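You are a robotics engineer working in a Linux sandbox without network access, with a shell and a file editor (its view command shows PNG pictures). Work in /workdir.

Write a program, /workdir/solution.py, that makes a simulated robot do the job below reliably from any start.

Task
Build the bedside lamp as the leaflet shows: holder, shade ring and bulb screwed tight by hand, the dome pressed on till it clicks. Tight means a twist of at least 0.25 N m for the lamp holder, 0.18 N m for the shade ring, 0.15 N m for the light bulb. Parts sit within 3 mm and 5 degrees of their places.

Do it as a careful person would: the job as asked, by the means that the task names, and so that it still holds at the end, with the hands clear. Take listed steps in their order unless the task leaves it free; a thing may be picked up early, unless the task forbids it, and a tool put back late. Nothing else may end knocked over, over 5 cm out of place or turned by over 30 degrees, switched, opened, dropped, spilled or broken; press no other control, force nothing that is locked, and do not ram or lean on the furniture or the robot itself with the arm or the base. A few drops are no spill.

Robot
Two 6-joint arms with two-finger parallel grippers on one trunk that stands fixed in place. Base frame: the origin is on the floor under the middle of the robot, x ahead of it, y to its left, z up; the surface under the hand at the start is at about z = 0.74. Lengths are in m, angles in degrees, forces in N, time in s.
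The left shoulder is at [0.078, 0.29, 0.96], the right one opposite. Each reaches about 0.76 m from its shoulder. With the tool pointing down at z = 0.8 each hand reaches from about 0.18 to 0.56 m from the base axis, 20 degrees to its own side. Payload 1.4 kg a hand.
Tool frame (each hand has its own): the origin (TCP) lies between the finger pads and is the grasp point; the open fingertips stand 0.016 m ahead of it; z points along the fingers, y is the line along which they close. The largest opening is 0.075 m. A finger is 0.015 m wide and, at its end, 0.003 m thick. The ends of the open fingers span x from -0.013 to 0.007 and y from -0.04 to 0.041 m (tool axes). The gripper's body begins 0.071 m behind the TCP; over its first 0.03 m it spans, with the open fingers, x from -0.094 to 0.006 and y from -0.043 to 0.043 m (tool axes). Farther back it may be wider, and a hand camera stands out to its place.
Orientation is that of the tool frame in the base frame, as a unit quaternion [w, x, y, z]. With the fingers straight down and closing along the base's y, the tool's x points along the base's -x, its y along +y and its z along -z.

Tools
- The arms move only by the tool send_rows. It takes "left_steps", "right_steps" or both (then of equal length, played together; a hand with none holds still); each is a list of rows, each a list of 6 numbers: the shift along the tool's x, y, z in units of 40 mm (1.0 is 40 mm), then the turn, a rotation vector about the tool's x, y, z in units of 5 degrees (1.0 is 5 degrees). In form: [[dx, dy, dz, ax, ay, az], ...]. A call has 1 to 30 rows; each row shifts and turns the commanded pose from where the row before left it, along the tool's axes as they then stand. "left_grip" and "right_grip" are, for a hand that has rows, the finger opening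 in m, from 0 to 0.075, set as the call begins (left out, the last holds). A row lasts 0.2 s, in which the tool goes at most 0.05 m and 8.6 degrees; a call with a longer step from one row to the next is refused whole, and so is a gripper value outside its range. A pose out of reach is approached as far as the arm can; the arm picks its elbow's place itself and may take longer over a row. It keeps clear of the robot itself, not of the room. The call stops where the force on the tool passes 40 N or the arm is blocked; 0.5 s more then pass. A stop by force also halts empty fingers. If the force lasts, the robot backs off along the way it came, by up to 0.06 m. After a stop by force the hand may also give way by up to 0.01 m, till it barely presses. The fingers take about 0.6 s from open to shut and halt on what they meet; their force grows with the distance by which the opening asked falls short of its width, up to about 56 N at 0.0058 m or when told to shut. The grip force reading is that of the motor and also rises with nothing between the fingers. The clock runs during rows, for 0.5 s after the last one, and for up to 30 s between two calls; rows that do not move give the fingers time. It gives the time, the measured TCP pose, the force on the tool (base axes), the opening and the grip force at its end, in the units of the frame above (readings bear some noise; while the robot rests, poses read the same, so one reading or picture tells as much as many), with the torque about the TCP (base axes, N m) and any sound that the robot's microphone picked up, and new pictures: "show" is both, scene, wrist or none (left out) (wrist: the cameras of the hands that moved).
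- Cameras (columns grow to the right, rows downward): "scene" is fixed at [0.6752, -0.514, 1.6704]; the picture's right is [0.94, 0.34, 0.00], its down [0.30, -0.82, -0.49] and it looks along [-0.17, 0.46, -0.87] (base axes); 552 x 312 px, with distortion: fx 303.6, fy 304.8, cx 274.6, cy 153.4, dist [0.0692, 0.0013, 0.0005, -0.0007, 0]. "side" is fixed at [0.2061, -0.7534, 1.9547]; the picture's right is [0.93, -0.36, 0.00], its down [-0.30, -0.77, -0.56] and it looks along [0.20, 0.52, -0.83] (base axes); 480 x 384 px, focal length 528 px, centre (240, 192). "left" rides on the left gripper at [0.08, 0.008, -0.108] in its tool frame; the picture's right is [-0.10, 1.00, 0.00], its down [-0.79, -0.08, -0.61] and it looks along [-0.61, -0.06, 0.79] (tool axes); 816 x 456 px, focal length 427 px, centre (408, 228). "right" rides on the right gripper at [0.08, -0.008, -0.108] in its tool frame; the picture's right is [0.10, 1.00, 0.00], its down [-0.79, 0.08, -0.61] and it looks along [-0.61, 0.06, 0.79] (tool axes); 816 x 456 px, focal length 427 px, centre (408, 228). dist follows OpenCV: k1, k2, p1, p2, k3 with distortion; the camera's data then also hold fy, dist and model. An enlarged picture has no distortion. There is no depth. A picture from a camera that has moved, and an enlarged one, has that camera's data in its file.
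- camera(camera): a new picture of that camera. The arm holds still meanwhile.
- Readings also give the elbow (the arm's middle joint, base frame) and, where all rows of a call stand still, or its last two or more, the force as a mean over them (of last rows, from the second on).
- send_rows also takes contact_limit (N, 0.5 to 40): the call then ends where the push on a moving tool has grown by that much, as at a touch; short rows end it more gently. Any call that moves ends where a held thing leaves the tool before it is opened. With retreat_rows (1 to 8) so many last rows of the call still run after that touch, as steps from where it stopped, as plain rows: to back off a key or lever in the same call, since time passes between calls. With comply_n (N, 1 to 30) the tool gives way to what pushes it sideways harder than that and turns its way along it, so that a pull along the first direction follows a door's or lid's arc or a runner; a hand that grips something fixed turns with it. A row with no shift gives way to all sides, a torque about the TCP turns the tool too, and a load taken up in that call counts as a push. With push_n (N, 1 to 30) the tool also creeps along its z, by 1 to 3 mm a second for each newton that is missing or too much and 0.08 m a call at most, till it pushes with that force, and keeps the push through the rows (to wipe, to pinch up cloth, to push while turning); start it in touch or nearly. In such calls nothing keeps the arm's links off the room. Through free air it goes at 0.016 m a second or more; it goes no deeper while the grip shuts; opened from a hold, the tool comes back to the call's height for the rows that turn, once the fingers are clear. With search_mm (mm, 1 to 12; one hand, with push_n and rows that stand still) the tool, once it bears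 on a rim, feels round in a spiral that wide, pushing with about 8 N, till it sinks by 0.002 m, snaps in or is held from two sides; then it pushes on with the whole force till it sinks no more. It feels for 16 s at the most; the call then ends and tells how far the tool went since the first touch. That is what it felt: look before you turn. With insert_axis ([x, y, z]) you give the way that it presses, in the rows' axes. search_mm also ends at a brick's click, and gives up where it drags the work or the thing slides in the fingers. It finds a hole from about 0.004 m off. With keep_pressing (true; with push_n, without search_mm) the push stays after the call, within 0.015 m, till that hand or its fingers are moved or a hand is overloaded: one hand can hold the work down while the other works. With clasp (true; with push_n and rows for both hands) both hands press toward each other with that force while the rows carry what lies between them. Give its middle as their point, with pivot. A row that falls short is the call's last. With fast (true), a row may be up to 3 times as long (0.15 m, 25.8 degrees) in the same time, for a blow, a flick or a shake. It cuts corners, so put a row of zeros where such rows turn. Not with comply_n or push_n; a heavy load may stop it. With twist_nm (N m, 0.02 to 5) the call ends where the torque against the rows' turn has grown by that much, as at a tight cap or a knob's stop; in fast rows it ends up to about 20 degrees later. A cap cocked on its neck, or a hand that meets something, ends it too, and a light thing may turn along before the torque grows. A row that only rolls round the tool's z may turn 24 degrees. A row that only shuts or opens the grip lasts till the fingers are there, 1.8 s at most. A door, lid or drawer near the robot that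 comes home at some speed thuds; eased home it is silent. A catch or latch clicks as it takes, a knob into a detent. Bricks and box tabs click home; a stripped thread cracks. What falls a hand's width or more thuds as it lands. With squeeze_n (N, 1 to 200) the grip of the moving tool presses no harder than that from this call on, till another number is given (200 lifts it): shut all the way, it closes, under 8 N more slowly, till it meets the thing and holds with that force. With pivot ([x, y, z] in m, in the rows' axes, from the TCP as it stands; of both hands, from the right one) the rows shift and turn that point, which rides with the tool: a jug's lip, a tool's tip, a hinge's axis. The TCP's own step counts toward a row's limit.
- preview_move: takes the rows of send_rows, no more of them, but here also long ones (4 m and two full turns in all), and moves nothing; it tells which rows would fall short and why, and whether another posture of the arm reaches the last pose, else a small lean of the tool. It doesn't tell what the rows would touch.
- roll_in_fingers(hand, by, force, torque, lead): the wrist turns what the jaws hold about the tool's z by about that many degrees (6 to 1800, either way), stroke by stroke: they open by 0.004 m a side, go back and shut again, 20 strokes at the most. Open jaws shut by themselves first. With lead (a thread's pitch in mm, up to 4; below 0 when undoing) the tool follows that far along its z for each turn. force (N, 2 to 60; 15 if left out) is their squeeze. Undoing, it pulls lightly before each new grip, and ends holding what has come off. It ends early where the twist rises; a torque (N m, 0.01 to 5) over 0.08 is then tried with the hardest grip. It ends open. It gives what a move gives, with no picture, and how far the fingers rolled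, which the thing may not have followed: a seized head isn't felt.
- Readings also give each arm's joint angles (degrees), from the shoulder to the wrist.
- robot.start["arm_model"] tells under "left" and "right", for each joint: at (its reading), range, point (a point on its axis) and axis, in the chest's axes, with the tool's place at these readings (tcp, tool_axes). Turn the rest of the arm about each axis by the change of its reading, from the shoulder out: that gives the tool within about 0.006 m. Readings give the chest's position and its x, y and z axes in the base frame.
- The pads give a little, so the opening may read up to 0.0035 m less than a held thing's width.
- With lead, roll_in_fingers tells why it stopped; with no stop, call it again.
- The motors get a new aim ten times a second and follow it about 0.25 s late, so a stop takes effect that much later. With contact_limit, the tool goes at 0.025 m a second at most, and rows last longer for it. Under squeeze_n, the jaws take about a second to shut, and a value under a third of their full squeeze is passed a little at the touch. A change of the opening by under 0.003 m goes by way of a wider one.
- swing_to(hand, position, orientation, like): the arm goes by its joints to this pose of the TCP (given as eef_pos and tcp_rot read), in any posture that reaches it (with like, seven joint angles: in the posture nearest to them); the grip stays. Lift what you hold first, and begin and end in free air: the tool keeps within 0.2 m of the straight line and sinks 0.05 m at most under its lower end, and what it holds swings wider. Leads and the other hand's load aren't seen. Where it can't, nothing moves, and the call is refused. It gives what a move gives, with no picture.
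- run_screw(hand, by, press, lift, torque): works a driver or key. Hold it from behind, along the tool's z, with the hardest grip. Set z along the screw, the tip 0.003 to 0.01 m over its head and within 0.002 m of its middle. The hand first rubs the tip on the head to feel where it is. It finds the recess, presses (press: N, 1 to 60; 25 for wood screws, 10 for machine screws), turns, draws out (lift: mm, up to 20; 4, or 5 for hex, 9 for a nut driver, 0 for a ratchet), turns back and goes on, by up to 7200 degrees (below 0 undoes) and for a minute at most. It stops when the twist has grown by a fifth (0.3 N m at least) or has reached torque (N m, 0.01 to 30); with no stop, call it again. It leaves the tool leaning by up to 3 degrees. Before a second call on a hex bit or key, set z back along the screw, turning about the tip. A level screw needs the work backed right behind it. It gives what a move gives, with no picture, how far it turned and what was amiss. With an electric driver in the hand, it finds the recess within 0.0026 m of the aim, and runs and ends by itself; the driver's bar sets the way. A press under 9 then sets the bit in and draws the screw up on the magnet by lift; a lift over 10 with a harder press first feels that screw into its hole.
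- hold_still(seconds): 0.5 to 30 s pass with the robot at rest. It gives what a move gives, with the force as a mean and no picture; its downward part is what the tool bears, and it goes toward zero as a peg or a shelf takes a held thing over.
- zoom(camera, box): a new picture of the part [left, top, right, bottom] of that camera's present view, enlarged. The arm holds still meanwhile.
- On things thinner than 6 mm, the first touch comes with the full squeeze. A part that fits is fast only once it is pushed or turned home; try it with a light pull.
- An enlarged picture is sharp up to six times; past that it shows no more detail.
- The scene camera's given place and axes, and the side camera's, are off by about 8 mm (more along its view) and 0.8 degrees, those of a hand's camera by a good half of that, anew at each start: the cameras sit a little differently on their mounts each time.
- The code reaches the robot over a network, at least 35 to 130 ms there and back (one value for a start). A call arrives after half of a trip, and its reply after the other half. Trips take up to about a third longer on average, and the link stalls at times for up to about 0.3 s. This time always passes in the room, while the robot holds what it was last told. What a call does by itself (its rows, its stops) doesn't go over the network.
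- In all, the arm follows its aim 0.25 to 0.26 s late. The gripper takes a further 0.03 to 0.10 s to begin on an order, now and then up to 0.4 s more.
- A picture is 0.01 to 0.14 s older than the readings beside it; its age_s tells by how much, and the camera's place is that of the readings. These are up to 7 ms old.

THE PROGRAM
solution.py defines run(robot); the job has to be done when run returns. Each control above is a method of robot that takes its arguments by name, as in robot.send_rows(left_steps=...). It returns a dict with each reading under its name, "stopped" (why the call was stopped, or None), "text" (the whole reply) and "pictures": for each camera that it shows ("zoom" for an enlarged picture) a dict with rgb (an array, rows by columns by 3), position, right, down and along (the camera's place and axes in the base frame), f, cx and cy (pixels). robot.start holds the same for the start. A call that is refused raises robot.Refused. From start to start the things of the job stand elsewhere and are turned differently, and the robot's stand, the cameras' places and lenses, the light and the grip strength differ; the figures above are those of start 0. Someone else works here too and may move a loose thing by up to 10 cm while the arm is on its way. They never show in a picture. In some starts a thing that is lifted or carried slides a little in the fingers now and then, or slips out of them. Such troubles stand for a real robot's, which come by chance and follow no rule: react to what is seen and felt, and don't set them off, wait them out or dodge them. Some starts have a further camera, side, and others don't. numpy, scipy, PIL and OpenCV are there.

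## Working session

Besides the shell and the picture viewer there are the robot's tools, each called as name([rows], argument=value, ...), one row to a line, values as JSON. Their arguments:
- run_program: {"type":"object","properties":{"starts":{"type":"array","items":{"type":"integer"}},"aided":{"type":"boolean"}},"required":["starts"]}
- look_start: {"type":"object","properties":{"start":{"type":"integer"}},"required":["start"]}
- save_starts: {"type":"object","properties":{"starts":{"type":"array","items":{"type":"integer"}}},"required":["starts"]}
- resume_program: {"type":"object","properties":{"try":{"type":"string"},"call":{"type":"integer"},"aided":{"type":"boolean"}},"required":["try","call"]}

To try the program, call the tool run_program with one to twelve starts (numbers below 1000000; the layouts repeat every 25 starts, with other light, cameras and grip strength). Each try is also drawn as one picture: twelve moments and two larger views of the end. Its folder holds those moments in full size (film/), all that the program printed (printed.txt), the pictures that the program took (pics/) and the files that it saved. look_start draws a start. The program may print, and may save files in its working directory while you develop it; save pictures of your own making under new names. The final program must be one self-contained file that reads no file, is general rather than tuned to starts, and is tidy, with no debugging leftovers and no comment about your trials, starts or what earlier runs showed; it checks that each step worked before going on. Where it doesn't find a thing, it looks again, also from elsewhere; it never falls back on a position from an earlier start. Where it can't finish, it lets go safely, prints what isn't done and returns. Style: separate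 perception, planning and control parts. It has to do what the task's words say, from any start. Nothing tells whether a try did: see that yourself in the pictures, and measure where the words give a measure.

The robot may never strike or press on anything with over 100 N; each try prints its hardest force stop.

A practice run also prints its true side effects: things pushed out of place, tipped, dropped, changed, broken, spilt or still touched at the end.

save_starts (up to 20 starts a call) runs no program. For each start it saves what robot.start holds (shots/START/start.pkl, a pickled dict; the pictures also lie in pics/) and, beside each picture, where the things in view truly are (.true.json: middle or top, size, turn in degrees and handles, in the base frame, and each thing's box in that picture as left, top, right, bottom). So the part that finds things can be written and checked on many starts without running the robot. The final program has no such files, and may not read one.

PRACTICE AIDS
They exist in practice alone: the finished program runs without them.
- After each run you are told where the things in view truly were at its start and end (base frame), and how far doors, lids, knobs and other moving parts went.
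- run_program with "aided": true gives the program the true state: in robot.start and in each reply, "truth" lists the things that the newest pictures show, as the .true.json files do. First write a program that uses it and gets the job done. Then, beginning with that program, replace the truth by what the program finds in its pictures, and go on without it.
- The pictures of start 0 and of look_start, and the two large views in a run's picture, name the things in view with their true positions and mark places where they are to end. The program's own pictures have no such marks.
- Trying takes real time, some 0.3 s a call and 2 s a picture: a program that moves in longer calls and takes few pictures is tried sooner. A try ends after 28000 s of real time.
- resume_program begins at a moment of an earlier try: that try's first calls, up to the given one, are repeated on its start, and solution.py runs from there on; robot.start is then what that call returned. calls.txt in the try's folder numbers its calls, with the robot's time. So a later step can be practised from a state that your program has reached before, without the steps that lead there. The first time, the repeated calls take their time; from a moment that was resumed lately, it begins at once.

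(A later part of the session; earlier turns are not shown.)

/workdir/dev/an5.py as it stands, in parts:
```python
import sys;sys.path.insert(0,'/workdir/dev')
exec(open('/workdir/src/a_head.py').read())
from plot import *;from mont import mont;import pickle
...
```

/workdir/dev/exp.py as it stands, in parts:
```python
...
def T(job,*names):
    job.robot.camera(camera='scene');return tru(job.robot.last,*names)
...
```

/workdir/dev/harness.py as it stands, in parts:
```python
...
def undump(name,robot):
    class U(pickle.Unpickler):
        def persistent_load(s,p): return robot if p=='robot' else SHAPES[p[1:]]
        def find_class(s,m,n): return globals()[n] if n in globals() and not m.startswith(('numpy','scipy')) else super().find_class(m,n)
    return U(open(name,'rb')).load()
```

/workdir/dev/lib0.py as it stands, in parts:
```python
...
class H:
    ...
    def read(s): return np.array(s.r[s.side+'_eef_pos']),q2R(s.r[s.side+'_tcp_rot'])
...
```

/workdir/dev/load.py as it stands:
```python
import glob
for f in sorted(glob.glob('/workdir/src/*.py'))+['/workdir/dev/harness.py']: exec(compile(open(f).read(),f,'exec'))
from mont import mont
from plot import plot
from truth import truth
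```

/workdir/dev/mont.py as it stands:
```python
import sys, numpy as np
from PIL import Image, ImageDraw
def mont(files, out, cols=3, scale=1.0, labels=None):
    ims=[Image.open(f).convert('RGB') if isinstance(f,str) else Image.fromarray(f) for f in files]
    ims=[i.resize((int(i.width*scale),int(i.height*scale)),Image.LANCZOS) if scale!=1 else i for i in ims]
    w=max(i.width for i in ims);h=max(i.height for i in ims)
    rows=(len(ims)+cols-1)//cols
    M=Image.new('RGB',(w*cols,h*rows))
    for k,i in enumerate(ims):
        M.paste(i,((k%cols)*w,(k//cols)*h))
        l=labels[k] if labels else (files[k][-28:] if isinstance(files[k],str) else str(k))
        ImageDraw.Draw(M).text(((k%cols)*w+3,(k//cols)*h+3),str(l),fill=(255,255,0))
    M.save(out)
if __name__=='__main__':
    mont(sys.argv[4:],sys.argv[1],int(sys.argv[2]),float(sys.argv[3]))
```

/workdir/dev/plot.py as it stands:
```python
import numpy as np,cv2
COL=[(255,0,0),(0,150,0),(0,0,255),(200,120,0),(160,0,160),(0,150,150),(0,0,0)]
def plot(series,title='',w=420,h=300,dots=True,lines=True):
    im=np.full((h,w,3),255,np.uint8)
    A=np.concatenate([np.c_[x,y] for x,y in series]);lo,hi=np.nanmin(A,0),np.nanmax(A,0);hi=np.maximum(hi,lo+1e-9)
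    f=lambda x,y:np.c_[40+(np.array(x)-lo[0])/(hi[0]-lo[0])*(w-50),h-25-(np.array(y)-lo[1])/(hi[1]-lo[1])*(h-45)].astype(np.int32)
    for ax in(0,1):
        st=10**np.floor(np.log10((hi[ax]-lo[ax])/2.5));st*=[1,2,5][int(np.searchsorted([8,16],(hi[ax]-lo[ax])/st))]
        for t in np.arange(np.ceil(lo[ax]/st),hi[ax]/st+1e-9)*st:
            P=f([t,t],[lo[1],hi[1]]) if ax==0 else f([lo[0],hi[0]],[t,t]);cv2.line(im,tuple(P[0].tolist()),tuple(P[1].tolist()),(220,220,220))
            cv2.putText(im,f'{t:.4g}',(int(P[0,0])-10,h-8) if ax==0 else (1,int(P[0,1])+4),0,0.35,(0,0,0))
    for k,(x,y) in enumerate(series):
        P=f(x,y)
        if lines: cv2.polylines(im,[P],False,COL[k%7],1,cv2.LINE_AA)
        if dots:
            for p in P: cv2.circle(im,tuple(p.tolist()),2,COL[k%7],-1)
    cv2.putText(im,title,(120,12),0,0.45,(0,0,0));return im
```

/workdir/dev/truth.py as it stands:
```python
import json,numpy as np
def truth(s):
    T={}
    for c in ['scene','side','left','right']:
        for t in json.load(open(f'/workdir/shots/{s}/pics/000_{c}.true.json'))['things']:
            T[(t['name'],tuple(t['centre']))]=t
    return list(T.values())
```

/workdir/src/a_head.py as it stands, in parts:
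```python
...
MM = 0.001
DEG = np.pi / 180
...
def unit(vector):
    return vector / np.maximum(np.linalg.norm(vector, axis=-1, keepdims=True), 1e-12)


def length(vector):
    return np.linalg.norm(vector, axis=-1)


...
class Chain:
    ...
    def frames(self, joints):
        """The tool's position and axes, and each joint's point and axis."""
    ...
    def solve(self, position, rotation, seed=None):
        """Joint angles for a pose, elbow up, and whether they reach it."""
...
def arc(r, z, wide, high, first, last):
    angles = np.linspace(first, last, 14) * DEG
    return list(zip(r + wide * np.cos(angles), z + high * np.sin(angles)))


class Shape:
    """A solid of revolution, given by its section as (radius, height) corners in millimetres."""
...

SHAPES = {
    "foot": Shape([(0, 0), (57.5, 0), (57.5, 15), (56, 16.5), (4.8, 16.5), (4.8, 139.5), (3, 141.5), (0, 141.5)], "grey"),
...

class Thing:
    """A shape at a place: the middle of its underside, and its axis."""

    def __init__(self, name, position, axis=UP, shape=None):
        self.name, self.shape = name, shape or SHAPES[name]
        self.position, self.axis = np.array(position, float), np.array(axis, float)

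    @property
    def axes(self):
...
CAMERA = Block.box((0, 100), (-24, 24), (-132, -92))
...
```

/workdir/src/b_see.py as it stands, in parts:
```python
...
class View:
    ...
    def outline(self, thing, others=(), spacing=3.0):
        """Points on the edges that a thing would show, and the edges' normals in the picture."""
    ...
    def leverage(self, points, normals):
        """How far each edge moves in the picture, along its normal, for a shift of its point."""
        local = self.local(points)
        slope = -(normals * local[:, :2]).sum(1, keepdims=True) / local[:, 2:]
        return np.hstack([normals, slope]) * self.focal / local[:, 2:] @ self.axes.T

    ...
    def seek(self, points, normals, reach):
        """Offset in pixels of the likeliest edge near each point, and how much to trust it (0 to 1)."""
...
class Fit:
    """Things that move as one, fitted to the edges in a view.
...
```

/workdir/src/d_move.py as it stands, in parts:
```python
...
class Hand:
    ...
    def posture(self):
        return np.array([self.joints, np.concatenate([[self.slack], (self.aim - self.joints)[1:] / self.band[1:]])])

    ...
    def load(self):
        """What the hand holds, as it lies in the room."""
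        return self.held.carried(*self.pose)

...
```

```bash
cd /workdir; cat runs/033_start23/printed.txt | cut -c1-200 | grep -v "inhand\|view " | head -120
```

```text
left fingers 0.94 [ 0.  -0.  -0.  -0.6  0.3 -1.3] [-0.1  0.3  2.3  2.3 -2.7 -0.5]
right fingers 0.92 [-0.1  0.2 -0.2  1.1 -1.1  2.6] [ 6.2 -4.3  1.1 -1.8 -3.8  4.5]
PICK cover left cost 0.0 q [  0.2  29.6 113.7  -4.8  89.5   1.4] local [ 0.9 -0.   0.1] sup 0.91 278
  near [-0.   0.5  0.2] 0.96 296
  at [1.9 0.8 2.1] t 111.4 F [-1.9, 0.2, 2.0] M [0.13, -0.05, 0.02] gap 0.0482 
  up [-2.9  0.3 32.5] strain [-0.  -0.7 -0.6 -0.7  0.  -0.1] t 119.3 F [-0.3, 0.5, -4.1] M [-0.06, 0.1, -0.01] gap 0.0247 
MATE cover [34.  25.6 98.4 14.9 88.4  1. ]
  settled 2.05 t 150.9 F [0.2, 0.5, 1.1] M [0.06, 0.01, 0.0] gap 0.0247 
  settled 2.24 t 164.5 F [2.7, -2.3, -1.1] M [0.07, 0.02, -0.01] gap 0.0247 
  settled 3.74 t 171.8 F [-0.6, 1.0, -0.2] M [0.06, 0.05, 0.02] gap 0.0247 
  settled 2.2 t 179.1 F [2.5, -1.4, -1.6] M [0.03, 0.04, -0.05] gap 0.0247 
  settled 1.22 t 185.8 F [1.4, -1.2, -2.8] M [0.04, 0.03, 0.02] gap 0.0247 
  sunk [ 0.   0.9 -4.6] t 188.4 F [-1.5, 1.0, -1.3] M [0.02, 0.06, -0.04] gap 0.0247 
  down [-0.  -0.3  1.3] t 197.9 F [1.0, 0.7, 1.6] M [0.03, 0.08, -0.02] gap 0.0247 
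  down [-1.1  0.3 -0.6] t 200.1 F [0.6, 0.3, 1.0] M [0.0, 0.08, -0.01] gap 0.0247 
  down [-1.5  0.2 -0.1] t 202.5 F [0.3, -0.9, 1.3] M [0.0, 0.1, 0.02] gap 0.0247 
  drop 17.5
SEAT cover [-0.1 -0.1  0.9] 0.79 0.88 foot [472.  13. 740.] tilt 0 yaw 164.0; cover [473.  13. 742.] tilt 0 yaw 8.0
PICK collar left cost 0.0 q [20.9 58.9 58.9 32.8 87.7 -1.4] local [ 1.7 -0.4 -0.2] sup 0.93 161
  near [0.2 0.2 0.2] 0.93 179
  at [1.6 0.2 0.6] t 225.2 F [-2.0, 0.9, 0.9] M [0.01, -0.04, 0.02] gap 0.0519 
  up [-0.6  0.7 34.2] strain [-0.  -1.2  0.3 -0.7  0.   0.2] t 233.1 F [-1.4, 0.2, -2.2] M [-0.03, 0.04, -0.03] gap 0.0289 
MATE collar [34.1 34.9 79.4 36.8 87.9 -1.8]
  settled 1.77 t 261.4 F [2.1, -1.8, -0.7] M [0.02, -0.01, 0.01] gap 0.0289 
  settled 0.86 t 266.6 F [2.4, -1.2, -0.6] M [0.08, 0.03, 0.02] gap 0.0289 
  sunk [-0.6  0.3 -6.9] t 271.0 F [-1.5, 2.2, -0.9] M [0.03, 0.05, -0.03] gap 0.0289 
  down [ 0.  -0.2 -0.2] t 273.7 F [0.3, -0.4, 1.5] M [-0.02, 0.07, 0.0] gap 0.0289 
  down [-0.8 -0.2 -0.4] t 275.9 F [0.0, -0.1, 2.1] M [0.09, 0.01, 0.01] gap 0.0289 
  down [-1.6  0.6  0.4] t 278.1 F [-1.9, -0.5, 3.5] M [0.09, 0.0, 0.05] gap 0.0289 
  drop 15.3
SEAT collar [-0.  -0.   0.1] 0.93 0.74 foot [472.  13. 740.] tilt 0 yaw 164.0; collar [368. 180. 740.] tilt 0 yaw 24.0; collar [473.  13. 776.] tilt 0 yaw -16.0
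PICK sleeve left cost 0.0 q [13.6 57.4 58.  35.  90.   2.6] local [-0.2 -0.  -0.1] sup 0.57 162
  near [ 3.  -0.1 -1. ] 0.88 171
  at [-1.1  0.2 -0.1] t 295.1 F [-7.0, 2.2, 0.5] M [0.02, -0.05, 0.06] gap 0.0459 
  up [ 2.6 -2.  37.8] strain [ 0.  -0.7  0.5 -0.3  0.1  0. ] t 302.6 F [8.1, -3.2, -0.9] M [0.0, 0.06, -0.04] gap 0.0233 
MATE sleeve [34.  33.2 79.3 37.7 88.4  0.5]
  settled 1.08 t 313.1 F [2.3, -2.3, -0.5] M [0.05, -0.03, -0.01] gap 0.0233 
  settled 1.78 t 320.3 F [4.4, -3.1, -0.2] M [-0.02, 0.01, 0.06] gap 0.0233 
  sunk [-0.2  1.2 -7.6] t 324.7 F [-1.0, 1.3, 1.0] M [0.01, 0.02, 0.0] gap 0.0233 
  down [-0.7 -0.5 -0.3] t 327.4 F [0.0, 1.2, 1.8] M [-0.02, 0.09, 0.02] gap 0.0233 
  down [-1.6  0.1  1.3] t 329.6 F [0.5, 0.5, 1.1] M [-0.03, 0.11, 0.01] gap 0.0232 
  down [-2.   1.   0.5] t 331.8 F [-0.4, 1.3, 4.6] M [0.02, 0.13, -0.03] gap 0.0232 
  drop 1.0
SEAT sleeve [ 0.3  0.2 -0.7] 0.91 0.84 foot [472.  13. 740.] tilt 0 yaw 164.0; sleeve [473.  13. 787.] tilt 0 yaw 61.0
PICK bead left cost 0.0 q [ -6.   -1.  154.2  -2.7  86.1  -4. ] local [ 0.3 -0.1 -0.2] sup 0.84 127
  near [-0.6  0.3  1.3] 0.74 123
  at [-8.  -0.8 -0.2] t 361.0 F [-5.8, 1.6, 13.7] M [-0.35, 0.11, -0.21] gap 0.0618 stops so far: 1, the hardest at 47 N
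  up [-2.4  0.1 35. ] strain [ 0.2  0.2  0.1 -0.8  0.1 -0. ] t 366.6 F [0.3, -1.4, -3.7] M [0.03, -0.07, 0.04] gap 0.0394 stops so far: 2, the hardest at 47 N
MATE bead [34.  32.7 83.4 33.8 87.9 -1.5]
  settled 2.17 t 387.1 F [-3.6, 2.1, -1.6] M [-0.05, -0.03, 0.01] gap 0.0394 stops so far: 2, the hardest at 47 N
  settled 2.46 t 394.4 F [-4.8, 3.0, -0.9] M [0.06, 0.02, -0.02] gap 0.0394 stops so far: 2, the hardest at 47 N
  settled 4.21 t 401.9 F [0.4, 0.2, 0.3] M [0.0, -0.08, -0.06] gap 0.0394 stops so far: 2, the hardest at 47 N
  settled 2.5 t 409.3 F [-5.5, 3.0, -1.9] M [0.04, 0.01, -0.03] gap 0.0394 stops so far: 2, the hardest at 47 N
  settled 3.82 t 416.7 F [-2.7, 1.1, -0.4] M [0.07, 0.01, -0.04] gap 0.0394 stops so far: 2, the hardest at 47 N
  settled 2.14 t 423.6 F [-3.0, 1.4, -1.1] M [0.01, -0.04, -0.04] gap 0.0394 stops so far: 2, the hardest at 47 N
  sunk [ -1.1   2.2 -10.8] t 431.9 F [-1.9, 1.2, -0.2] M [-0.07, 0.01, 0.02] gap 0.0394 stops so far: 2, the hardest at 47 N
  down [-1.1  0.   0.4] t 434.5 F [4.1, -1.8, -1.1] M [0.03, 0.05, 0.0] gap 0.0394 stops so far: 2, the hardest at 47 N
  down [-1.8  0.9  0.2] t 436.5 F [-0.2, 0.9, 3.6] M [-0.07, 0.07, 0.01] gap 0.0394 stops so far: 2, the hardest at 47 N
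  drop 1.0
SEAT bead [ 0.2 -0.3 -0.9] 0.7 0.73 foot [472.  13. 740.] tilt 0 yaw 164.0; bead [473.  13. 827.] tilt 0 yaw 81.0
PICK collar left cost 0.0 q [ 19.9  10.  141.8  -1.3  87.1  -2.4] local [-0.3 -0.2 -0. ] sup 0.85 165
  near [ 0.6 -0.1  0.7] 0.92 173
  at [ 0.9 -0.6  0.6] t 461.9 F [-3.3, 0.1, 2.3] M [-0.02, -0.05, 0.03] gap 0.0523 stops so far: 2, the hardest at 47 N
  up [-3.   1.1 37. ] strain [-0.2  0.2 -0.1 -0.5 -0.1 -0. ] t 467.5 F [0.2, -0.2, -2.1] M [0.0, -0.02, 0.05] gap 0.0288 stops so far: 2, the hardest at 47 N
MATE collar [34.  34.5 80.4 35.7 88.  -0.9]
  settled 1.88 t 487.7 F [4.0, -1.4, -0.2] M [0.06, 0.03, -0.04] gap 0.0288 stops so far: 2, the hardest at 47 N
  settled 0.77 t 489.6 F [-0.9, 0.7, 1.2] M [0.07, 0.04, -0.08] gap 0.0288 stops so far: 2, the hardest at 47 N
  sunk [-0.5 -0.2 -6.4] t 492.6 F [-3.5, 2.6, -1.2] M [0.0, -0.02, -0.03] gap 0.0288 stops so far: 2, the hardest at 47 N
  down [-0.2 -0.1  3.4] t 495.2 F [0.0, 0.9, 0.8] M [0.01, 0.07, -0.01] gap 0.0288 stops so far: 2, the hardest at 47 N
  drop 1.0
SEAT collar [-0. -0. -0.] 0.92 0.73 foot [472.  13. 740.] tilt 0 yaw 164.0; collar [473.  13. 851.] tilt 0 yaw 13.0; collar [473.  13. 776.] tilt 0 yaw -16.0
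PICK spacer left cost 0.0 q [ 47.5  27.7 115.2   7.4  88.9   0.8] local [-0.1 -0.   0.1] sup 0.79 195
  near [ 0.1 -0.5  0.8] 0.79 179
  at [-1.1  0.2  0.9] t 520.7 F [-2.2, 3.2, 3.5] M [-0.02, 0.06, -0.08] gap 0.0656 stops so far: 2, the hardest at 47 N
  up [-3.4  4.1 32.5] strain [-0.  -0.  -0.5 -0.1  0.1 -0.1] t 526.3 F [-0.5, 0.4, -3.0] M [-0.04, -0.02, -0.06] gap 0.042 stops so far: 2, the hardest at 47 N
MATE spacer [34.  34.2 81.1 34.1 87.1 -4.4]
  settled 0.46 t 540.8 F [-0.5, 0.2, 1.4] M [0.06, 0.07, 0.04] gap 0.042 stops so far: 2, the hardest at 47 N
  sunk [-0.6  0.2 -9.2] t 545.5 F [-1.7, 0.7, -0.4] M [0.06, -0.01, 0.0] gap 0.042 stops so far: 2, the hardest at 47 N
  down [-0.6  0.8 -0.7] t 547.8 F [4.3, -2.6, 0.2] M [-0.03, 0.08, 0.0] gap 0.042 stops so far: 2, the hardest at 47 N
  drop 1.0
SEAT spacer [ 0.2  0.3 -0.7] 0.78 0.51 foot [472.  13. 740.] tilt 0 yaw 164.0; spacer [473.  13. 862.] tilt 0 yaw -81.0
PICK holder left cost 0.0 q [57.1 51.9 67.  31.4 87.7 -1.3] local [-0.2 -0.   0.3] sup 0.61 311
  near [ 0.5 -0.9  1.3] 0.64 329
  at [-0.5  0.7 -0.4] t 574.6 F [-3.4, 4.3, 0.9] M [0.03, -0.02, -0.01] gap 0.0591 stops so far: 2, the hardest at 47 N
  up [ 1.1 -0.7 37.8] strain [ 0.3 -0.5  0.4 -0.8  0.1  0. ] t 582.1 F [-0.3, 1.1, -2.5] M [-0.05, 0.02, -0.05] gap 0.0354 stops so far: 2, the hardest at 47 N
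MATE holder [ 39.4  47.9  51.1  69.  116.5  64. ]
  settled 1.0 t 605.8 F [2.6, -3.1, 0.2] M [0.05, 0.0, -0.03] gap 0.0356 stops so far: 2, the hardest at 47 N
  settled 0.78 t 609.0 F [2.9, -3.1, 0.3] M [-0.04, 0.04, 0.01] gap 0.0356 stops so far: 2, the hardest at 47 N
  sunk [0.8 1.2 1.2] t 613.7 F [-4.4, 2.4, 1.6] M [-0.03, 0.03, 0.03] gap 0.0356 stops so far: 2, the hardest at 47 N
  settled 0.87 t 620.1 F [4.1, -3.6, 1.4] M [0.07, 0.03, -0.01] gap 0.0356 stops so far: 2, the hardest at 47 N
  sunk [-1.2  0.1 -2.8] t 626.4 F [-6.4, 6.0, 1.7] M [-0.35, -0.16, 0.02] gap 0.0361 stops so far: 2, the hardest at 47 N
  settled 4.16 t 638.5 F [-4.6, 3.5, 0.2] M [0.01, -0.08, 0.03] gap 0.0361 stops so far: 2, the hardest at 47 N
  settled 2.64 t 645.8 F [-2.7, 3.4, 0.6] M [0.02, -0.05, 0.08] gap 0.0361 stops so far: 2, the hardest at 47 N
  settled 1.36 t 653.1 F [-3.3, 3.2, 0.5] M [-0.01, -0.03, 0.04] gap 0.0361 stops so far: 2, the hardest at 47 N
  settled 4.0 t 660.5 F [-0.5, 0.1, 0.1] M [-0.04, 0.05, -0.04] gap 0.0361 stops so far: 2, the hardest at 47 N
  sunk [-0.4  0.8 -2.1] t 666.0 F [-2.1, 0.9, 4.0] M [-0.28, -0.01, -0.01] gap 0.0361 stops so far: 2, the hardest at 47 N
  sunk [-0.4  0.5 -2.1] t 676.6 F [-2.6, 2.2, 2.0] M [-0.26, -0.03, 0.04] gap 0.0361 stops so far: 2, the hardest at 47 N
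real 724.16 cpu 68.12 {'send_rows': array([307. , 551.1]), 'camera': array([81. , 56.8]), 'zoom': array([45. , 47.7])}
Traceback (most recent call last):
  File "solution.py", line 1566, in run
    screw(job,STEPS[6])
    ~~~~~^^^^^^^^^^^^^^
  File "solution.py", line 1525, in screw
    mouth=job.lead_in(hand,step)
  File "solution.py", line 1441, in lead_in
    raise Trouble("the %s did not go on" % step.name)
<run_path>.Trouble: the holder did not go on
```

```bash
cd /workdir; ls runs/033_start14/*.jpg | tr '\n' ' '; ls runs/033_start23/*holder*.jpg | tr '\n' ' '; rm -f view/a.png; python dev/mont.py view/a.png 2 1 $(ls runs/033_start14/*obs.jpg | sed -n '1p;7p') $(ls runs/033_start23/*holder_obs.jpg | sed -n '1p;$p')
```

```text
runs/033_start14/v001_holder_hover.jpg runs/033_start14/v002_holder_near.jpg runs/033_start14/v003_holder_held.jpg runs/033_start14/v004_holder_held.jpg runs/033_start14/v005_holder_own.jpg runs/033_start14/v006_holder_obs.jpg runs/033_start14/v007_holder_held.jpg runs/033_start14/v008_holder_own.jpg runs/033_start14/v009_holder_obs.jpg runs/033_start14/v010_holder_held.jpg runs/033_start14/v011_holder_own.jpg runs/033_start14/v012_holder_obs.jpg runs/033_start14/v013_holder_held.jpg runs/033_start14/v014_holder_own.jpg runs/033_start14/v015_holder_obs.jpg runs/033_start14/v016_holder_held.jpg runs/033_start14/v017_holder_own.jpg runs/033_start14/v018_holder_obs.jpg runs/033_start14/v019_holder_held.jpg runs/033_start14/v020_holder_own.jpg runs/033_start14/v021_holder_obs.jpg runs/033_start14/v022_holder_held.jpg runs/033_start14/v023_holder_own.jpg runs/033_start14/v024_holder_obs.jpg runs/033_start14/v025_holder_held.jpg runs/033_start14/v026_holder_own.jpg runs/033_start14/v027_holder_obs.jpg runs/033_start23/v118_holder_hover.jpg runs/033_start23/v119_holder_near.jpg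 runs/033_start23/v120_holder_held.jpg runs/033_start23/v121_holder_held.jpg runs/033_start23/v122_holder_own.jpg runs/033_start23/v123_holder_obs.jpg runs/033_start23/v124_holder_held.jpg runs/033_start23/v125_holder_own.jpg runs/033_start23/v126_holder_obs.jpg runs/033_start23/v127_holder_held.jpg runs/033_start23/v128_holder_own.jpg runs/033_start23/v129_holder_obs.jpg runs/033_start23/v130_holder_held.jpg runs/033_start23/v131_holder_own.jpg runs/033_start23/v132_holder_obs.jpg runs/033_start23/v133_holder_held.jpg runs/033_start23/v134_holder_own.jpg runs/033_start23/v135_holder_obs.jpg runs/033_start23/v136_holder_held.jpg runs/033_start23/v137_holder_own.jpg runs/033_start23/v138_holder_obs.jpg runs/033_start23/v139_holder_held.jpg runs/033_start23/v140_holder_own.jpg runs/033_start23/v141_holder_obs.jpg runs/033_start23/v142_holder_held.jpg runs/033_start23/v143_holder_own.jpg runs/033_start23/v144_holder_obs.jpg runs/033_start23/v145_holder_held.jpg runs/033_start23/v146_holder_own.jpg runs/033_start23/v147_holder_obs.jpg runs/033_start23/v148_holder_held.jpg runs/033_start23/v149_holder_own.jpg runs/033_start23/v150_holder_obs.jpg runs/033_start23/v151_holder_held.jpg runs/033_start23/v152_holder_own.jpg runs/033_start23/v153_holder_obs.jpg runs/033_start23/v154_holder_held.jpg runs/033_start23/v155_holder_own.jpg runs/033_start23/v156_holder_obs.jpg 
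```

View /workdir/view/a.png

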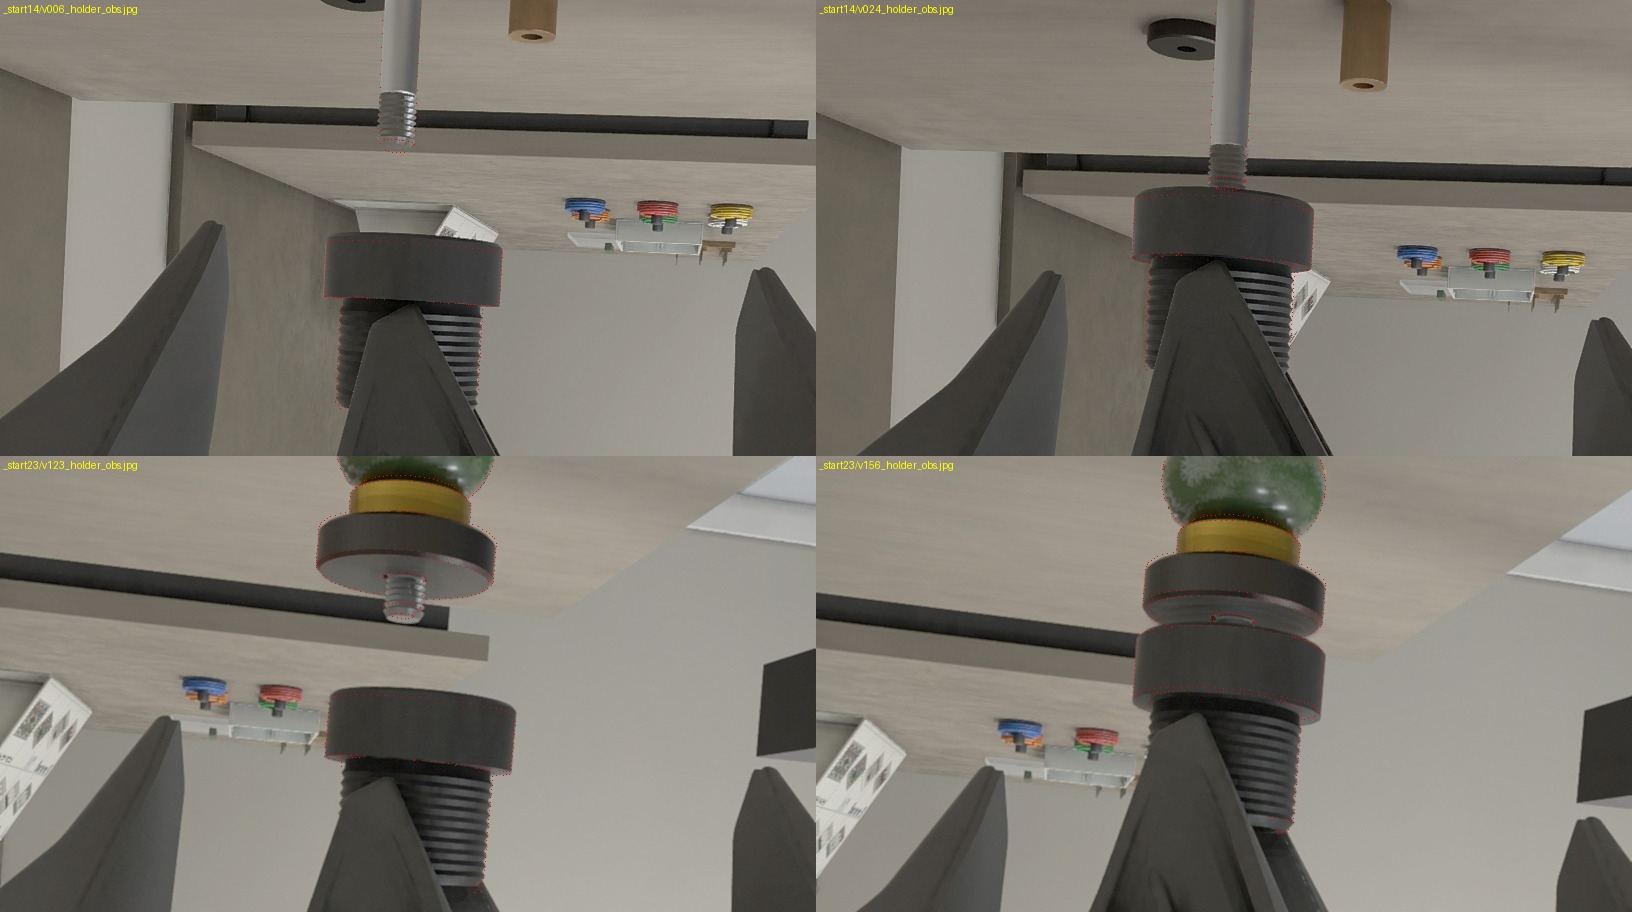

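```bash
cd /workdir; ls runs/033_start23/film; grep -n "stop" runs/033_start23/calls.txt | head; awk '$2>345 && $2<368' runs/033_start23/calls.txt; ls runs/033_start23/*bead*.jpg | head -4; rm -f view/a.png; python dev/mont.py view/a.png 2 .9 $(ls runs/033_start23/*bead*.jpg | head -3) runs/033_start23/film/$(ls runs/033_start23/film | sed -n 7p)
```

```text
00_0s.png
01_28s.png
02_73s.png
03_114s.png
04_149s.png
05_186s.png
06_225s.png
07_289s.png
08_364s.png
09_450s.png
10_568s.png
11_682s.png
193 349.6 s send_rows
194 349.7 s camera
195 352.7 s send_rows
196 352.8 s camera
197 354.7 s send_rows
198 355.9 s send_rows
199 356.9 s send_rows
200 357.9 s send_rows
201 358.9 s send_rows
202 359.8 s send_rows
203 361.0 s send_rows
204 362.0 s send_rows
205 364.0 s send_rows
206 366.6 s send_rows
207 366.7 s camera
runs/033_start23/v061_bead_hover.jpg
runs/033_start23/v062_bead_near.jpg
runs/033_start23/v063_bead_held.jpg
runs/033_start23/v064_bead_held.jpg
```

View /workdir/view/a.png

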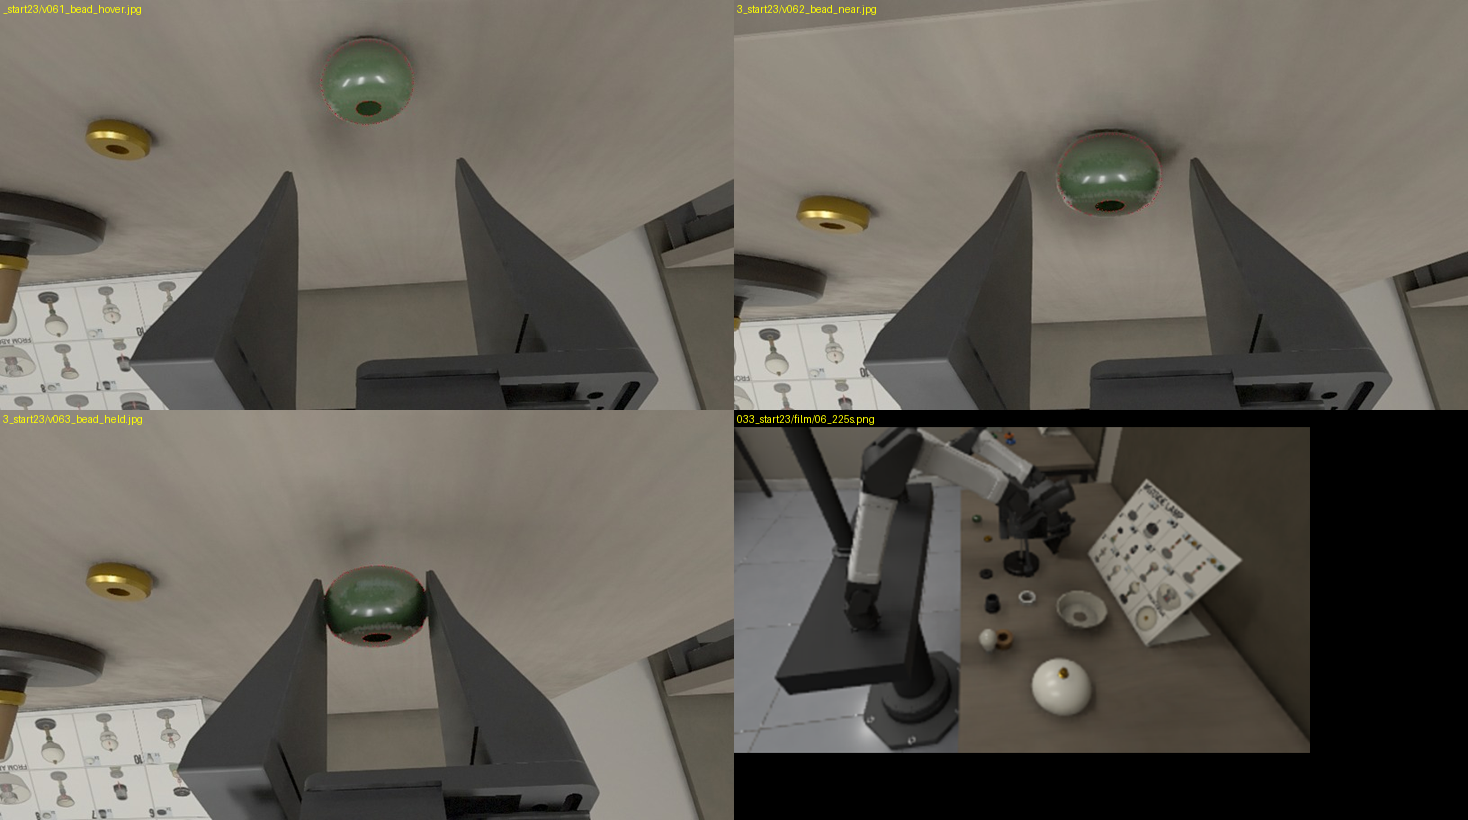

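```bash
cd /workdir; cat > dev/an9.py <<'E'
exec(open('/workdir/dev/load.py').read())
v,things=undump('runs/033_start23/v062_bead_near.pkl',None)
print(v.posture[0]/DEG)
tcp,tool,points,axes=v.rig.frames(v.posture[0]);print(tcp*1000,'\n',points*1000)
print('camera',v.position*1000)
print((CAMERA.corners@tool.T+tcp)*1000)
E
OMP_NUM_THREADS=1 python dev/an9.py; rm -f view/a.png; python dev/mont.py view/a.png 2 1.3 runs/033_start23/film/08_364s.png shots/23/pics/000_scene.png
```

```text
[ -5.8  12.  154.5 -15.   86.   -3.5]
[321.9 321.4 767.4] 
 [[  54.2  299.6  927.1]
 [  74.1  301.6  968. ]
 [ 133.   307.6 1225.2]
 [ 244.   318.9  998.9]
 [ 314.   326.   953.1]
 [ 296.7  322.4  903.3]]
camera [196.7 327.5 821.1]
[[257.9 298.1 883. ]
 [277.3 297.9 848. ]
 [257.7 346.1 882.6]
 [277.1 345.9 847.6]
 [170.4 297.4 834.4]
 [189.9 297.1 799.4]
 [170.3 345.3 834. ]
 [189.7 345.1 799.1]]
```

View /workdir/view/a.png

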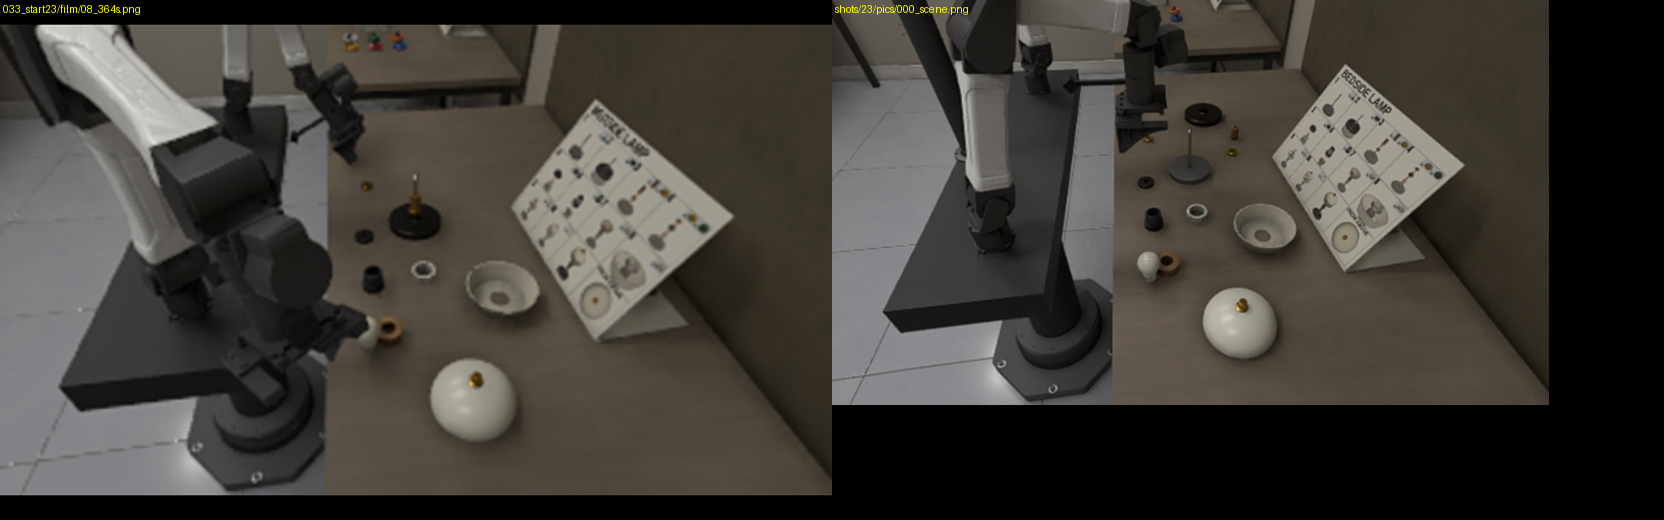

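```bash
cd /workdir; python -c "
import sys;sys.path.insert(0,'dev')
from truth import truth
for t in truth(0): print(t)
" | cut -c1-330
cat > dev/refine.py <<'E'
# refine a shape's corners from saved views: python dev/refine.py name globs...
exec(open('/workdir/dev/load.py').read())
import glob,re
src=open('/workdir/src/a_head.py').read()
class Rec:
    def __init__(s,c,col): s.c=np.array(c,float)
ns=dict(Shape=Rec,arc=arc);exec(src[src.index('SHAPES = {'):src.index('class Thing')],ns);CORN={k:v.c for k,v in ns['SHAPES'].items()}
def loadv(f):
    v,th=undump(f,None);v.image=cv2.GaussianBlur(v.rgb.astype(np.float32),(0,0),0.7)+12;return v,th
def weights(C,rz):
    a,b=C,np.roll(C,-1,0);d=b-a
    t=np.clip(((rz[:,None]-a)*d).sum(2)/np.maximum((d*d).sum(1),1e-9),0,1)
    k=length(rz[:,None]-a-t[...,None]*d).argmin(1);t=t[np.arange(len(k)),k]
    W=np.zeros((len(k),len(C)));W[np.arange(len(k)),k]+=1-t;W[np.arange(len(k)),(k+1)%len(C)]+=t;return W
def refine(name,files,C=None,fix=(),rounds=(4,3,2,2),sd=1.0,smooth=0.15):
    C0=(CORN[name] if C is None else np.array(C,float));C=C0.copy();n=len(C)
    data=[]
    for f in files:
        v,th=loadv(f)
        for t in th:
            if t.name==name: data.append([v,t,[o for o in th if o is not t]])
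    for reach in rounds:
        S=Shape(C,'');H=np.zeros((2*n,2*n));g=np.zeros(2*n);sup=[]
        for d in data:
            v,t,oth=d
            fit=Fit(v,[Thing(name,t.position,t.axis,S)],1*MM,oth,1*DEG);t=d[1]=fit.thing
            if fit.count<30 or fit.support<.35: continue
            sup.append(fit.support)
            P,N=v.outline(t,oth);px=v.focal/length(t.middle-v.position)*MM
            off,tr=v.seek(P,N,max(2,reach*px/3));lev=v.leverage(P,N)
            L=(P-t.position)@t.axes;rad=unit(L*[1,1,0])@t.axes.T
            W=weights(C,np.c_[length(L[:,:2]),L[:,2]]/MM)
            Js=np.hstack([W*(lev*rad).sum(1)[:,None],W*(lev@t.axis)[:,None]])*MM
            Jp=np.hstack([lev*MM,np.cross(P-t.middle,lev)*DEG])
            w=tr/(1+(off/max(.7,reach*px/8))**2)**2/max(1,px/3)**2
            A=Jp.T@(Jp*w[:,None])+np.eye(6)*.3;B=Jp.T@(Js*w[:,None]);Ai=np.linalg.inv(A)
            H+=Js.T@(Js*w[:,None])-B.T@Ai@B;g+=Js.T@(w*off)-B.T@Ai@(Jp.T@(w*off))
        H/=len(sup)**.5;g/=len(sup)**.5
        info=np.diag(H).copy()
        pr=np.ones(2*n)/sd**2;pr[:n][C0[:,0]==0]=1e6
        for k,ax in fix: pr[k+n*ax]=1e6
        Pm=np.diag(pr)
        seg=length(np.roll(C0,-1,0)-C0)
        for k in range(n):
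            if seg[k]<6:
                for ax in(0,1):
                    e=np.zeros(2*n);e[k+n*ax]=1;e[(k+1)%n+n*ax]=-1;Pm+=np.outer(e,e)*smooth*10
        C=C+np.linalg.solve(H+Pm,g+Pm@(C0-C).T.ravel()).reshape(2,n).T
        print(name,len(sup),'support %.3f'%np.mean(sup))
    for a,b,i in zip(C0,C,info.reshape(2,n).T): print('  (%.1f, %.1f) -> (%.2f, %.2f)  info %.0f %.0f'%(*a,*b,*i))
    return C,data
E
cat > dev/an9.py <<'E'
exec(open('/workdir/dev/refine.py').read())
F=lambda *p:[f for q in p for f in sorted(glob.glob('runs/'+q))]
refine('holder',F('033*/*holder_obs.pkl','033*/*holder_near.pkl','033*/*holder_hover.pkl')+F('033*/*holder_held.pkl')[::4],C=[(0, 0), (22.5,0),(23, 0.5), (23, 15), (18.7, 15), (18.7, 41.5), (17, 44), (14.7, 44), (14.7, 17), (0, 17)],fix=[(1,1),(2,0),(3,0)])
refine('spacer',F('0[23]*/*spacer_*.pkl','033*23/*holder_obs.pkl'),C=[(5.4, 0), (21,0),(22, 1), (22, 9), (21, 10), (5.4, 10)],fix=[(1,1),(2,0),(3,0)])
refine('collar',F('033*/*collar_*.pkl'),fix=[(1,1),(2,0),(3,0)])
refine('sleeve',F('0[23]*/*sleeve_*.pkl'),C=[(5.4, 0), (11.3,0),(12, 0.7), (12, 39.3),(11.3,40), (5.4, 40)],fix=[(1,1),(4,1)])
E
OMP_NUM_THREADS=1 python dev/an9.py
```

```text
{'name': 'lamp foot', 'centre': [0.622, 0.121, 0.811], 'size': [0.116, 0.116, 0.142], 'yaw': 14.0, 'tilt': 0, 'foot_top_z': [0.74, 0.882], 'box': [583, 278, 613, 308]}
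{'name': 'foot cover', 'centre': [0.36, 0.1, 0.757], 'size': [0.125, 0.125, 0.034], 'yaw': 83.0, 'tilt': 0, 'foot_top_z': [0.74, 0.774], 'box': [564, 39, 724, 183]}
{'name': 'brass collar', 'centre': [0.552, 0.283, 0.745], 'size': [0.03, 0.03, 0.011], 'yaw': -154.0, 'tilt': 0, 'foot_top_z': [0.74, 0.751], 'box': [699, 270, 729, 291]}
{'name': 'wooden sleeve', 'centre': [0.516, 0.233, 0.76], 'size': [0.024, 0.024, 0.04], 'yaw': 163.0, 'tilt': 0, 'foot_top_z': [0.74, 0.78], 'box': [676, 245, 718, 285]}
{'name': 'green bead', 'centre': [0.494, 0.093, 0.752], 'size': [0.04, 0.04, 0.024], 'yaw': 42.0, 'tilt': 0, 'foot_top_z': [0.74, 0.764], 'box': [559, 218, 599, 253]}
{'name': 'brass collar', 'centre': [0.597, 0.344, 0.745], 'size': [0.03, 0.03, 0.011], 'yaw': -72.0, 'tilt': 0, 'foot_top_z': [0.74, 0.751], 'box': [724, 298, 753, 318]}
{'name': 'dark spacer', 'centre': [0.328, -0.015, 0.745], 'size': [0.044, 0.044, 0.01], 'yaw': 16.0, 'tilt': 0, 'foot_top_z': [0.74, 0.75], 'box': [493, 35, 551, 94]}
{'name': 'lamp shade', 'centre': [0.644, -0.146, 0.76], 'size': [0.14, 0.14, 0.04], 'yaw': -93.0, 'tilt': 0, 'foot_top_z': [0.74, 0.78], 'box': [287, 278, 406, 367]}
{'name': 'lamp holder', 'centre': [0.339, -0.125, 0.762], 'size': [0.046, 0.046, 0.044], 'yaw': -37.0, 'tilt': 0, 'foot_top_z': [0.74, 0.784], 'box': [354, 32, 413, 106]}
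{'name': 'shade ring', 'centre': [0.494, -0.125, 0.748], 'size': [0.051, 0.051, 0.016], 'yaw': -123.0, 'tilt': 0, 'foot_top_z': [0.74, 0.756], 'box': [347, 195, 398, 242]}
{'name': 'light bulb', 'centre': [0.451, -0.297, 0.778], 'size': [0.045, 0.045, 0.076], 'yaw': 32.0, 'tilt': 0, 'foot_top_z': [0.74, 0.816], 'box': [138, 155, 205, 224]}
{'name': 'opal dome', 'centre': [0.621, -0.361, 0.778], 'size': [0.14, 0.136, 0.076], 'yaw': 13.0, 'tilt': 0, 'foot_top_z': [0.74, 0.816], 'box': [94, 243, 197, 324]}
{'name': 'bulb stand', 'centre': [0.345, -0.22, 0.751], 'size': [0.054, 0.054, 0.023], 'yaw': -90.0, 'tilt': 0, 'foot_top_z': [0.74, 0.763], 'box': [221, 22, 299, 102]}
holder 30 support 0.587
holder 30 support 0.719
holder 30 support 0.796
holder 30 support 0.814
  (0.0, 0.0) -> (0.00, -0.00)  info 0 0
  (22.5, 0.0) -> (22.97, 0.00)  info 169 425
  (23.0, 0.5) -> (23.00, 0.06)  info 395 83
  (23.0, 15.0) -> (23.00, 15.14)  info 584 740
  (18.7, 15.0) -> (18.23, 15.22)  info 345 545
  (18.7, 41.5) -> (18.54, 41.02)  info 269 297
  (17.0, 44.0) -> (16.98, 43.34)  info 173 329
  (14.7, 44.0) -> (14.78, 43.36)  info 144 258
  (14.7, 17.0) -> (14.70, 17.00)  info 0 0
  (0.0, 17.0) -> (0.00, 17.00)  info 0 0
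spacer 37 support 0.889
spacer 37 support 0.909
spacer 37 support 0.911
spacer 37 support 0.908
  (5.4, 0.0) -> (5.40, -0.00)  info 0 0
  (21.0, 0.0) -> (20.82, -0.00)  info 217 643
  (22.0, 1.0) -> (22.00, 0.97)  info 414 352
  (22.0, 9.0) -> (22.00, 9.02)  info 560 737
  (21.0, 10.0) -> (21.08, 10.10)  info 480 951
  (5.4, 10.0) -> (5.40, 10.24)  info 266 425
collar 32 support 0.914
collar 32 support 0.918
collar 32 support 0.916
collar 32 support 0.911
  (5.4, 0.0) -> (5.39, 0.00)  info 0 0
  (13.0, 0.0) -> (12.90, -0.00)  info 129 270
  (15.0, 2.0) -> (15.00, 1.96)  info 235 183
  (15.0, 9.0) -> (15.00, 9.01)  info 316 407
  (13.0, 11.0) -> (13.14, 11.18)  info 362 548
  (5.4, 11.0) -> (5.40, 11.21)  info 318 422
sleeve 43 support 0.783
sleeve 43 support 0.817
sleeve 43 support 0.833
sleeve 43 support 0.837
  (5.4, 0.0) -> (5.54, 0.00)  info 0 0
  (11.3, 0.0) -> (11.53, 0.00)  info 92 205
  (12.0, 0.7) -> (11.80, 0.23)  info 577 169
  (12.0, 39.3) -> (11.79, 39.62)  info 136 228
  (11.3, 40.0) -> (11.27, 40.00)  info 86 426
  (5.4, 40.0) -> (5.30, 40.10)  info 290 489
```

```bash
cd /workdir; cat > dev/an9.py <<'E'
exec(open('/workdir/dev/refine.py').read())
F=lambda *p:[f for q in p for f in sorted(glob.glob('runs/'+q))]
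refine('bead',F('0[23]*/*bead_*.pkl','033*23/*spacer_obs.pkl'),C=[(5.4,0)]+arc(8,12,12,12,-90,90)+[(5.4,24)],fix=[(0,1),(15,1)],smooth=1)
refine('cover',F('033*/*cover_*.pkl','023*/*cover_*.pkl','022*/*cover_*.pkl'),fix=[(1,1),(1,0),(2,0)])
refine('foot',F('033*23/*_obs.pkl','033*14/*_obs.pkl')[::2],C=[(0, 0), (57.5, 0), (57.5, 15), (56, 16.5), (4.8, 16.5),(4.8,126), (4.8, 140.5), (3.3, 142), (0, 142)],fix=[(1,1),(1,0),(2,0),(7,1),(8,1)])
E
OMP_NUM_THREADS=1 python dev/an9.py
```

```text
bead 57 support 0.715
bead 57 support 0.801
bead 58 support 0.814
bead 57 support 0.818
  (5.4, 0.0) -> (5.47, -0.00)  info 0 0
  (8.0, 0.0) -> (8.08, -0.05)  info 0 0
  (10.9, 0.3) -> (10.96, 0.25)  info 1 10
  (13.6, 1.4) -> (13.68, 1.23)  info 32 89
  (16.0, 3.0) -> (16.12, 2.73)  info 62 78
  (17.9, 5.2) -> (17.79, 5.05)  info 119 45
  (19.2, 7.7) -> (19.06, 7.68)  info 129 17
  (19.9, 10.6) -> (19.70, 10.52)  info 67 2
  (19.9, 13.4) -> (19.66, 13.45)  info 49 1
  (19.2, 16.3) -> (18.90, 16.29)  info 72 11
  (17.9, 18.8) -> (17.73, 19.02)  info 117 44
  (16.0, 21.0) -> (15.98, 21.21)  info 82 103
  (13.6, 22.6) -> (13.45, 22.83)  info 30 100
  (10.9, 23.7) -> (10.86, 24.05)  info 5 36
  (8.0, 24.0) -> (7.91, 24.19)  info 0 0
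  (5.4, 24.0) -> (5.23, 24.00)  info 213 271
cover 81 support 0.739
cover 81 support 0.778
cover 81 support 0.788
cover 80 support 0.796
  (60.0, 0.0) -> (60.02, -0.14)  info 0 85
  (62.3, 0.0) -> (62.30, 0.00)  info 824 912
  (62.3, 16.2) -> (62.30, 15.87)  info 1195 1324
  (59.3, 19.2) -> (59.35, 18.94)  info 1008 2042
  (16.0, 20.3) -> (15.97, 19.95)  info 330 1078
  (13.0, 23.4) -> (12.88, 22.98)  info 221 939
  (13.0, 34.2) -> (13.00, 33.92)  info 197 1207
  (5.4, 34.2) -> (5.20, 33.99)  info 159 656
  (5.4, 14.5) -> (5.40, 14.50)  info 0 0
  (60.0, 14.5) -> (60.00, 14.48)  info 0 0
foot 15 support 0.733
foot 15 support 0.767
foot 15 support 0.787
foot 15 support 0.784
  (0.0, 0.0) -> (0.00, -0.00)  info 0 0
  (57.5, 0.0) -> (57.50, 0.00)  info 0 0
  (57.5, 15.0) -> (57.50, 15.00)  info 0 0
  (56.0, 16.5) -> (56.00, 16.50)  info 0 0
  (4.8, 16.5) -> (4.72, 16.50)  info 12 0
  (4.8, 126.0) -> (4.72, 126.00)  info 359 0
  (4.8, 140.5) -> (4.83, 140.50)  info 129 109
  (3.3, 142.0) -> (3.35, 142.00)  info 40 112
  (0.0, 142.0) -> (0.00, 142.00)  info 0 4
```

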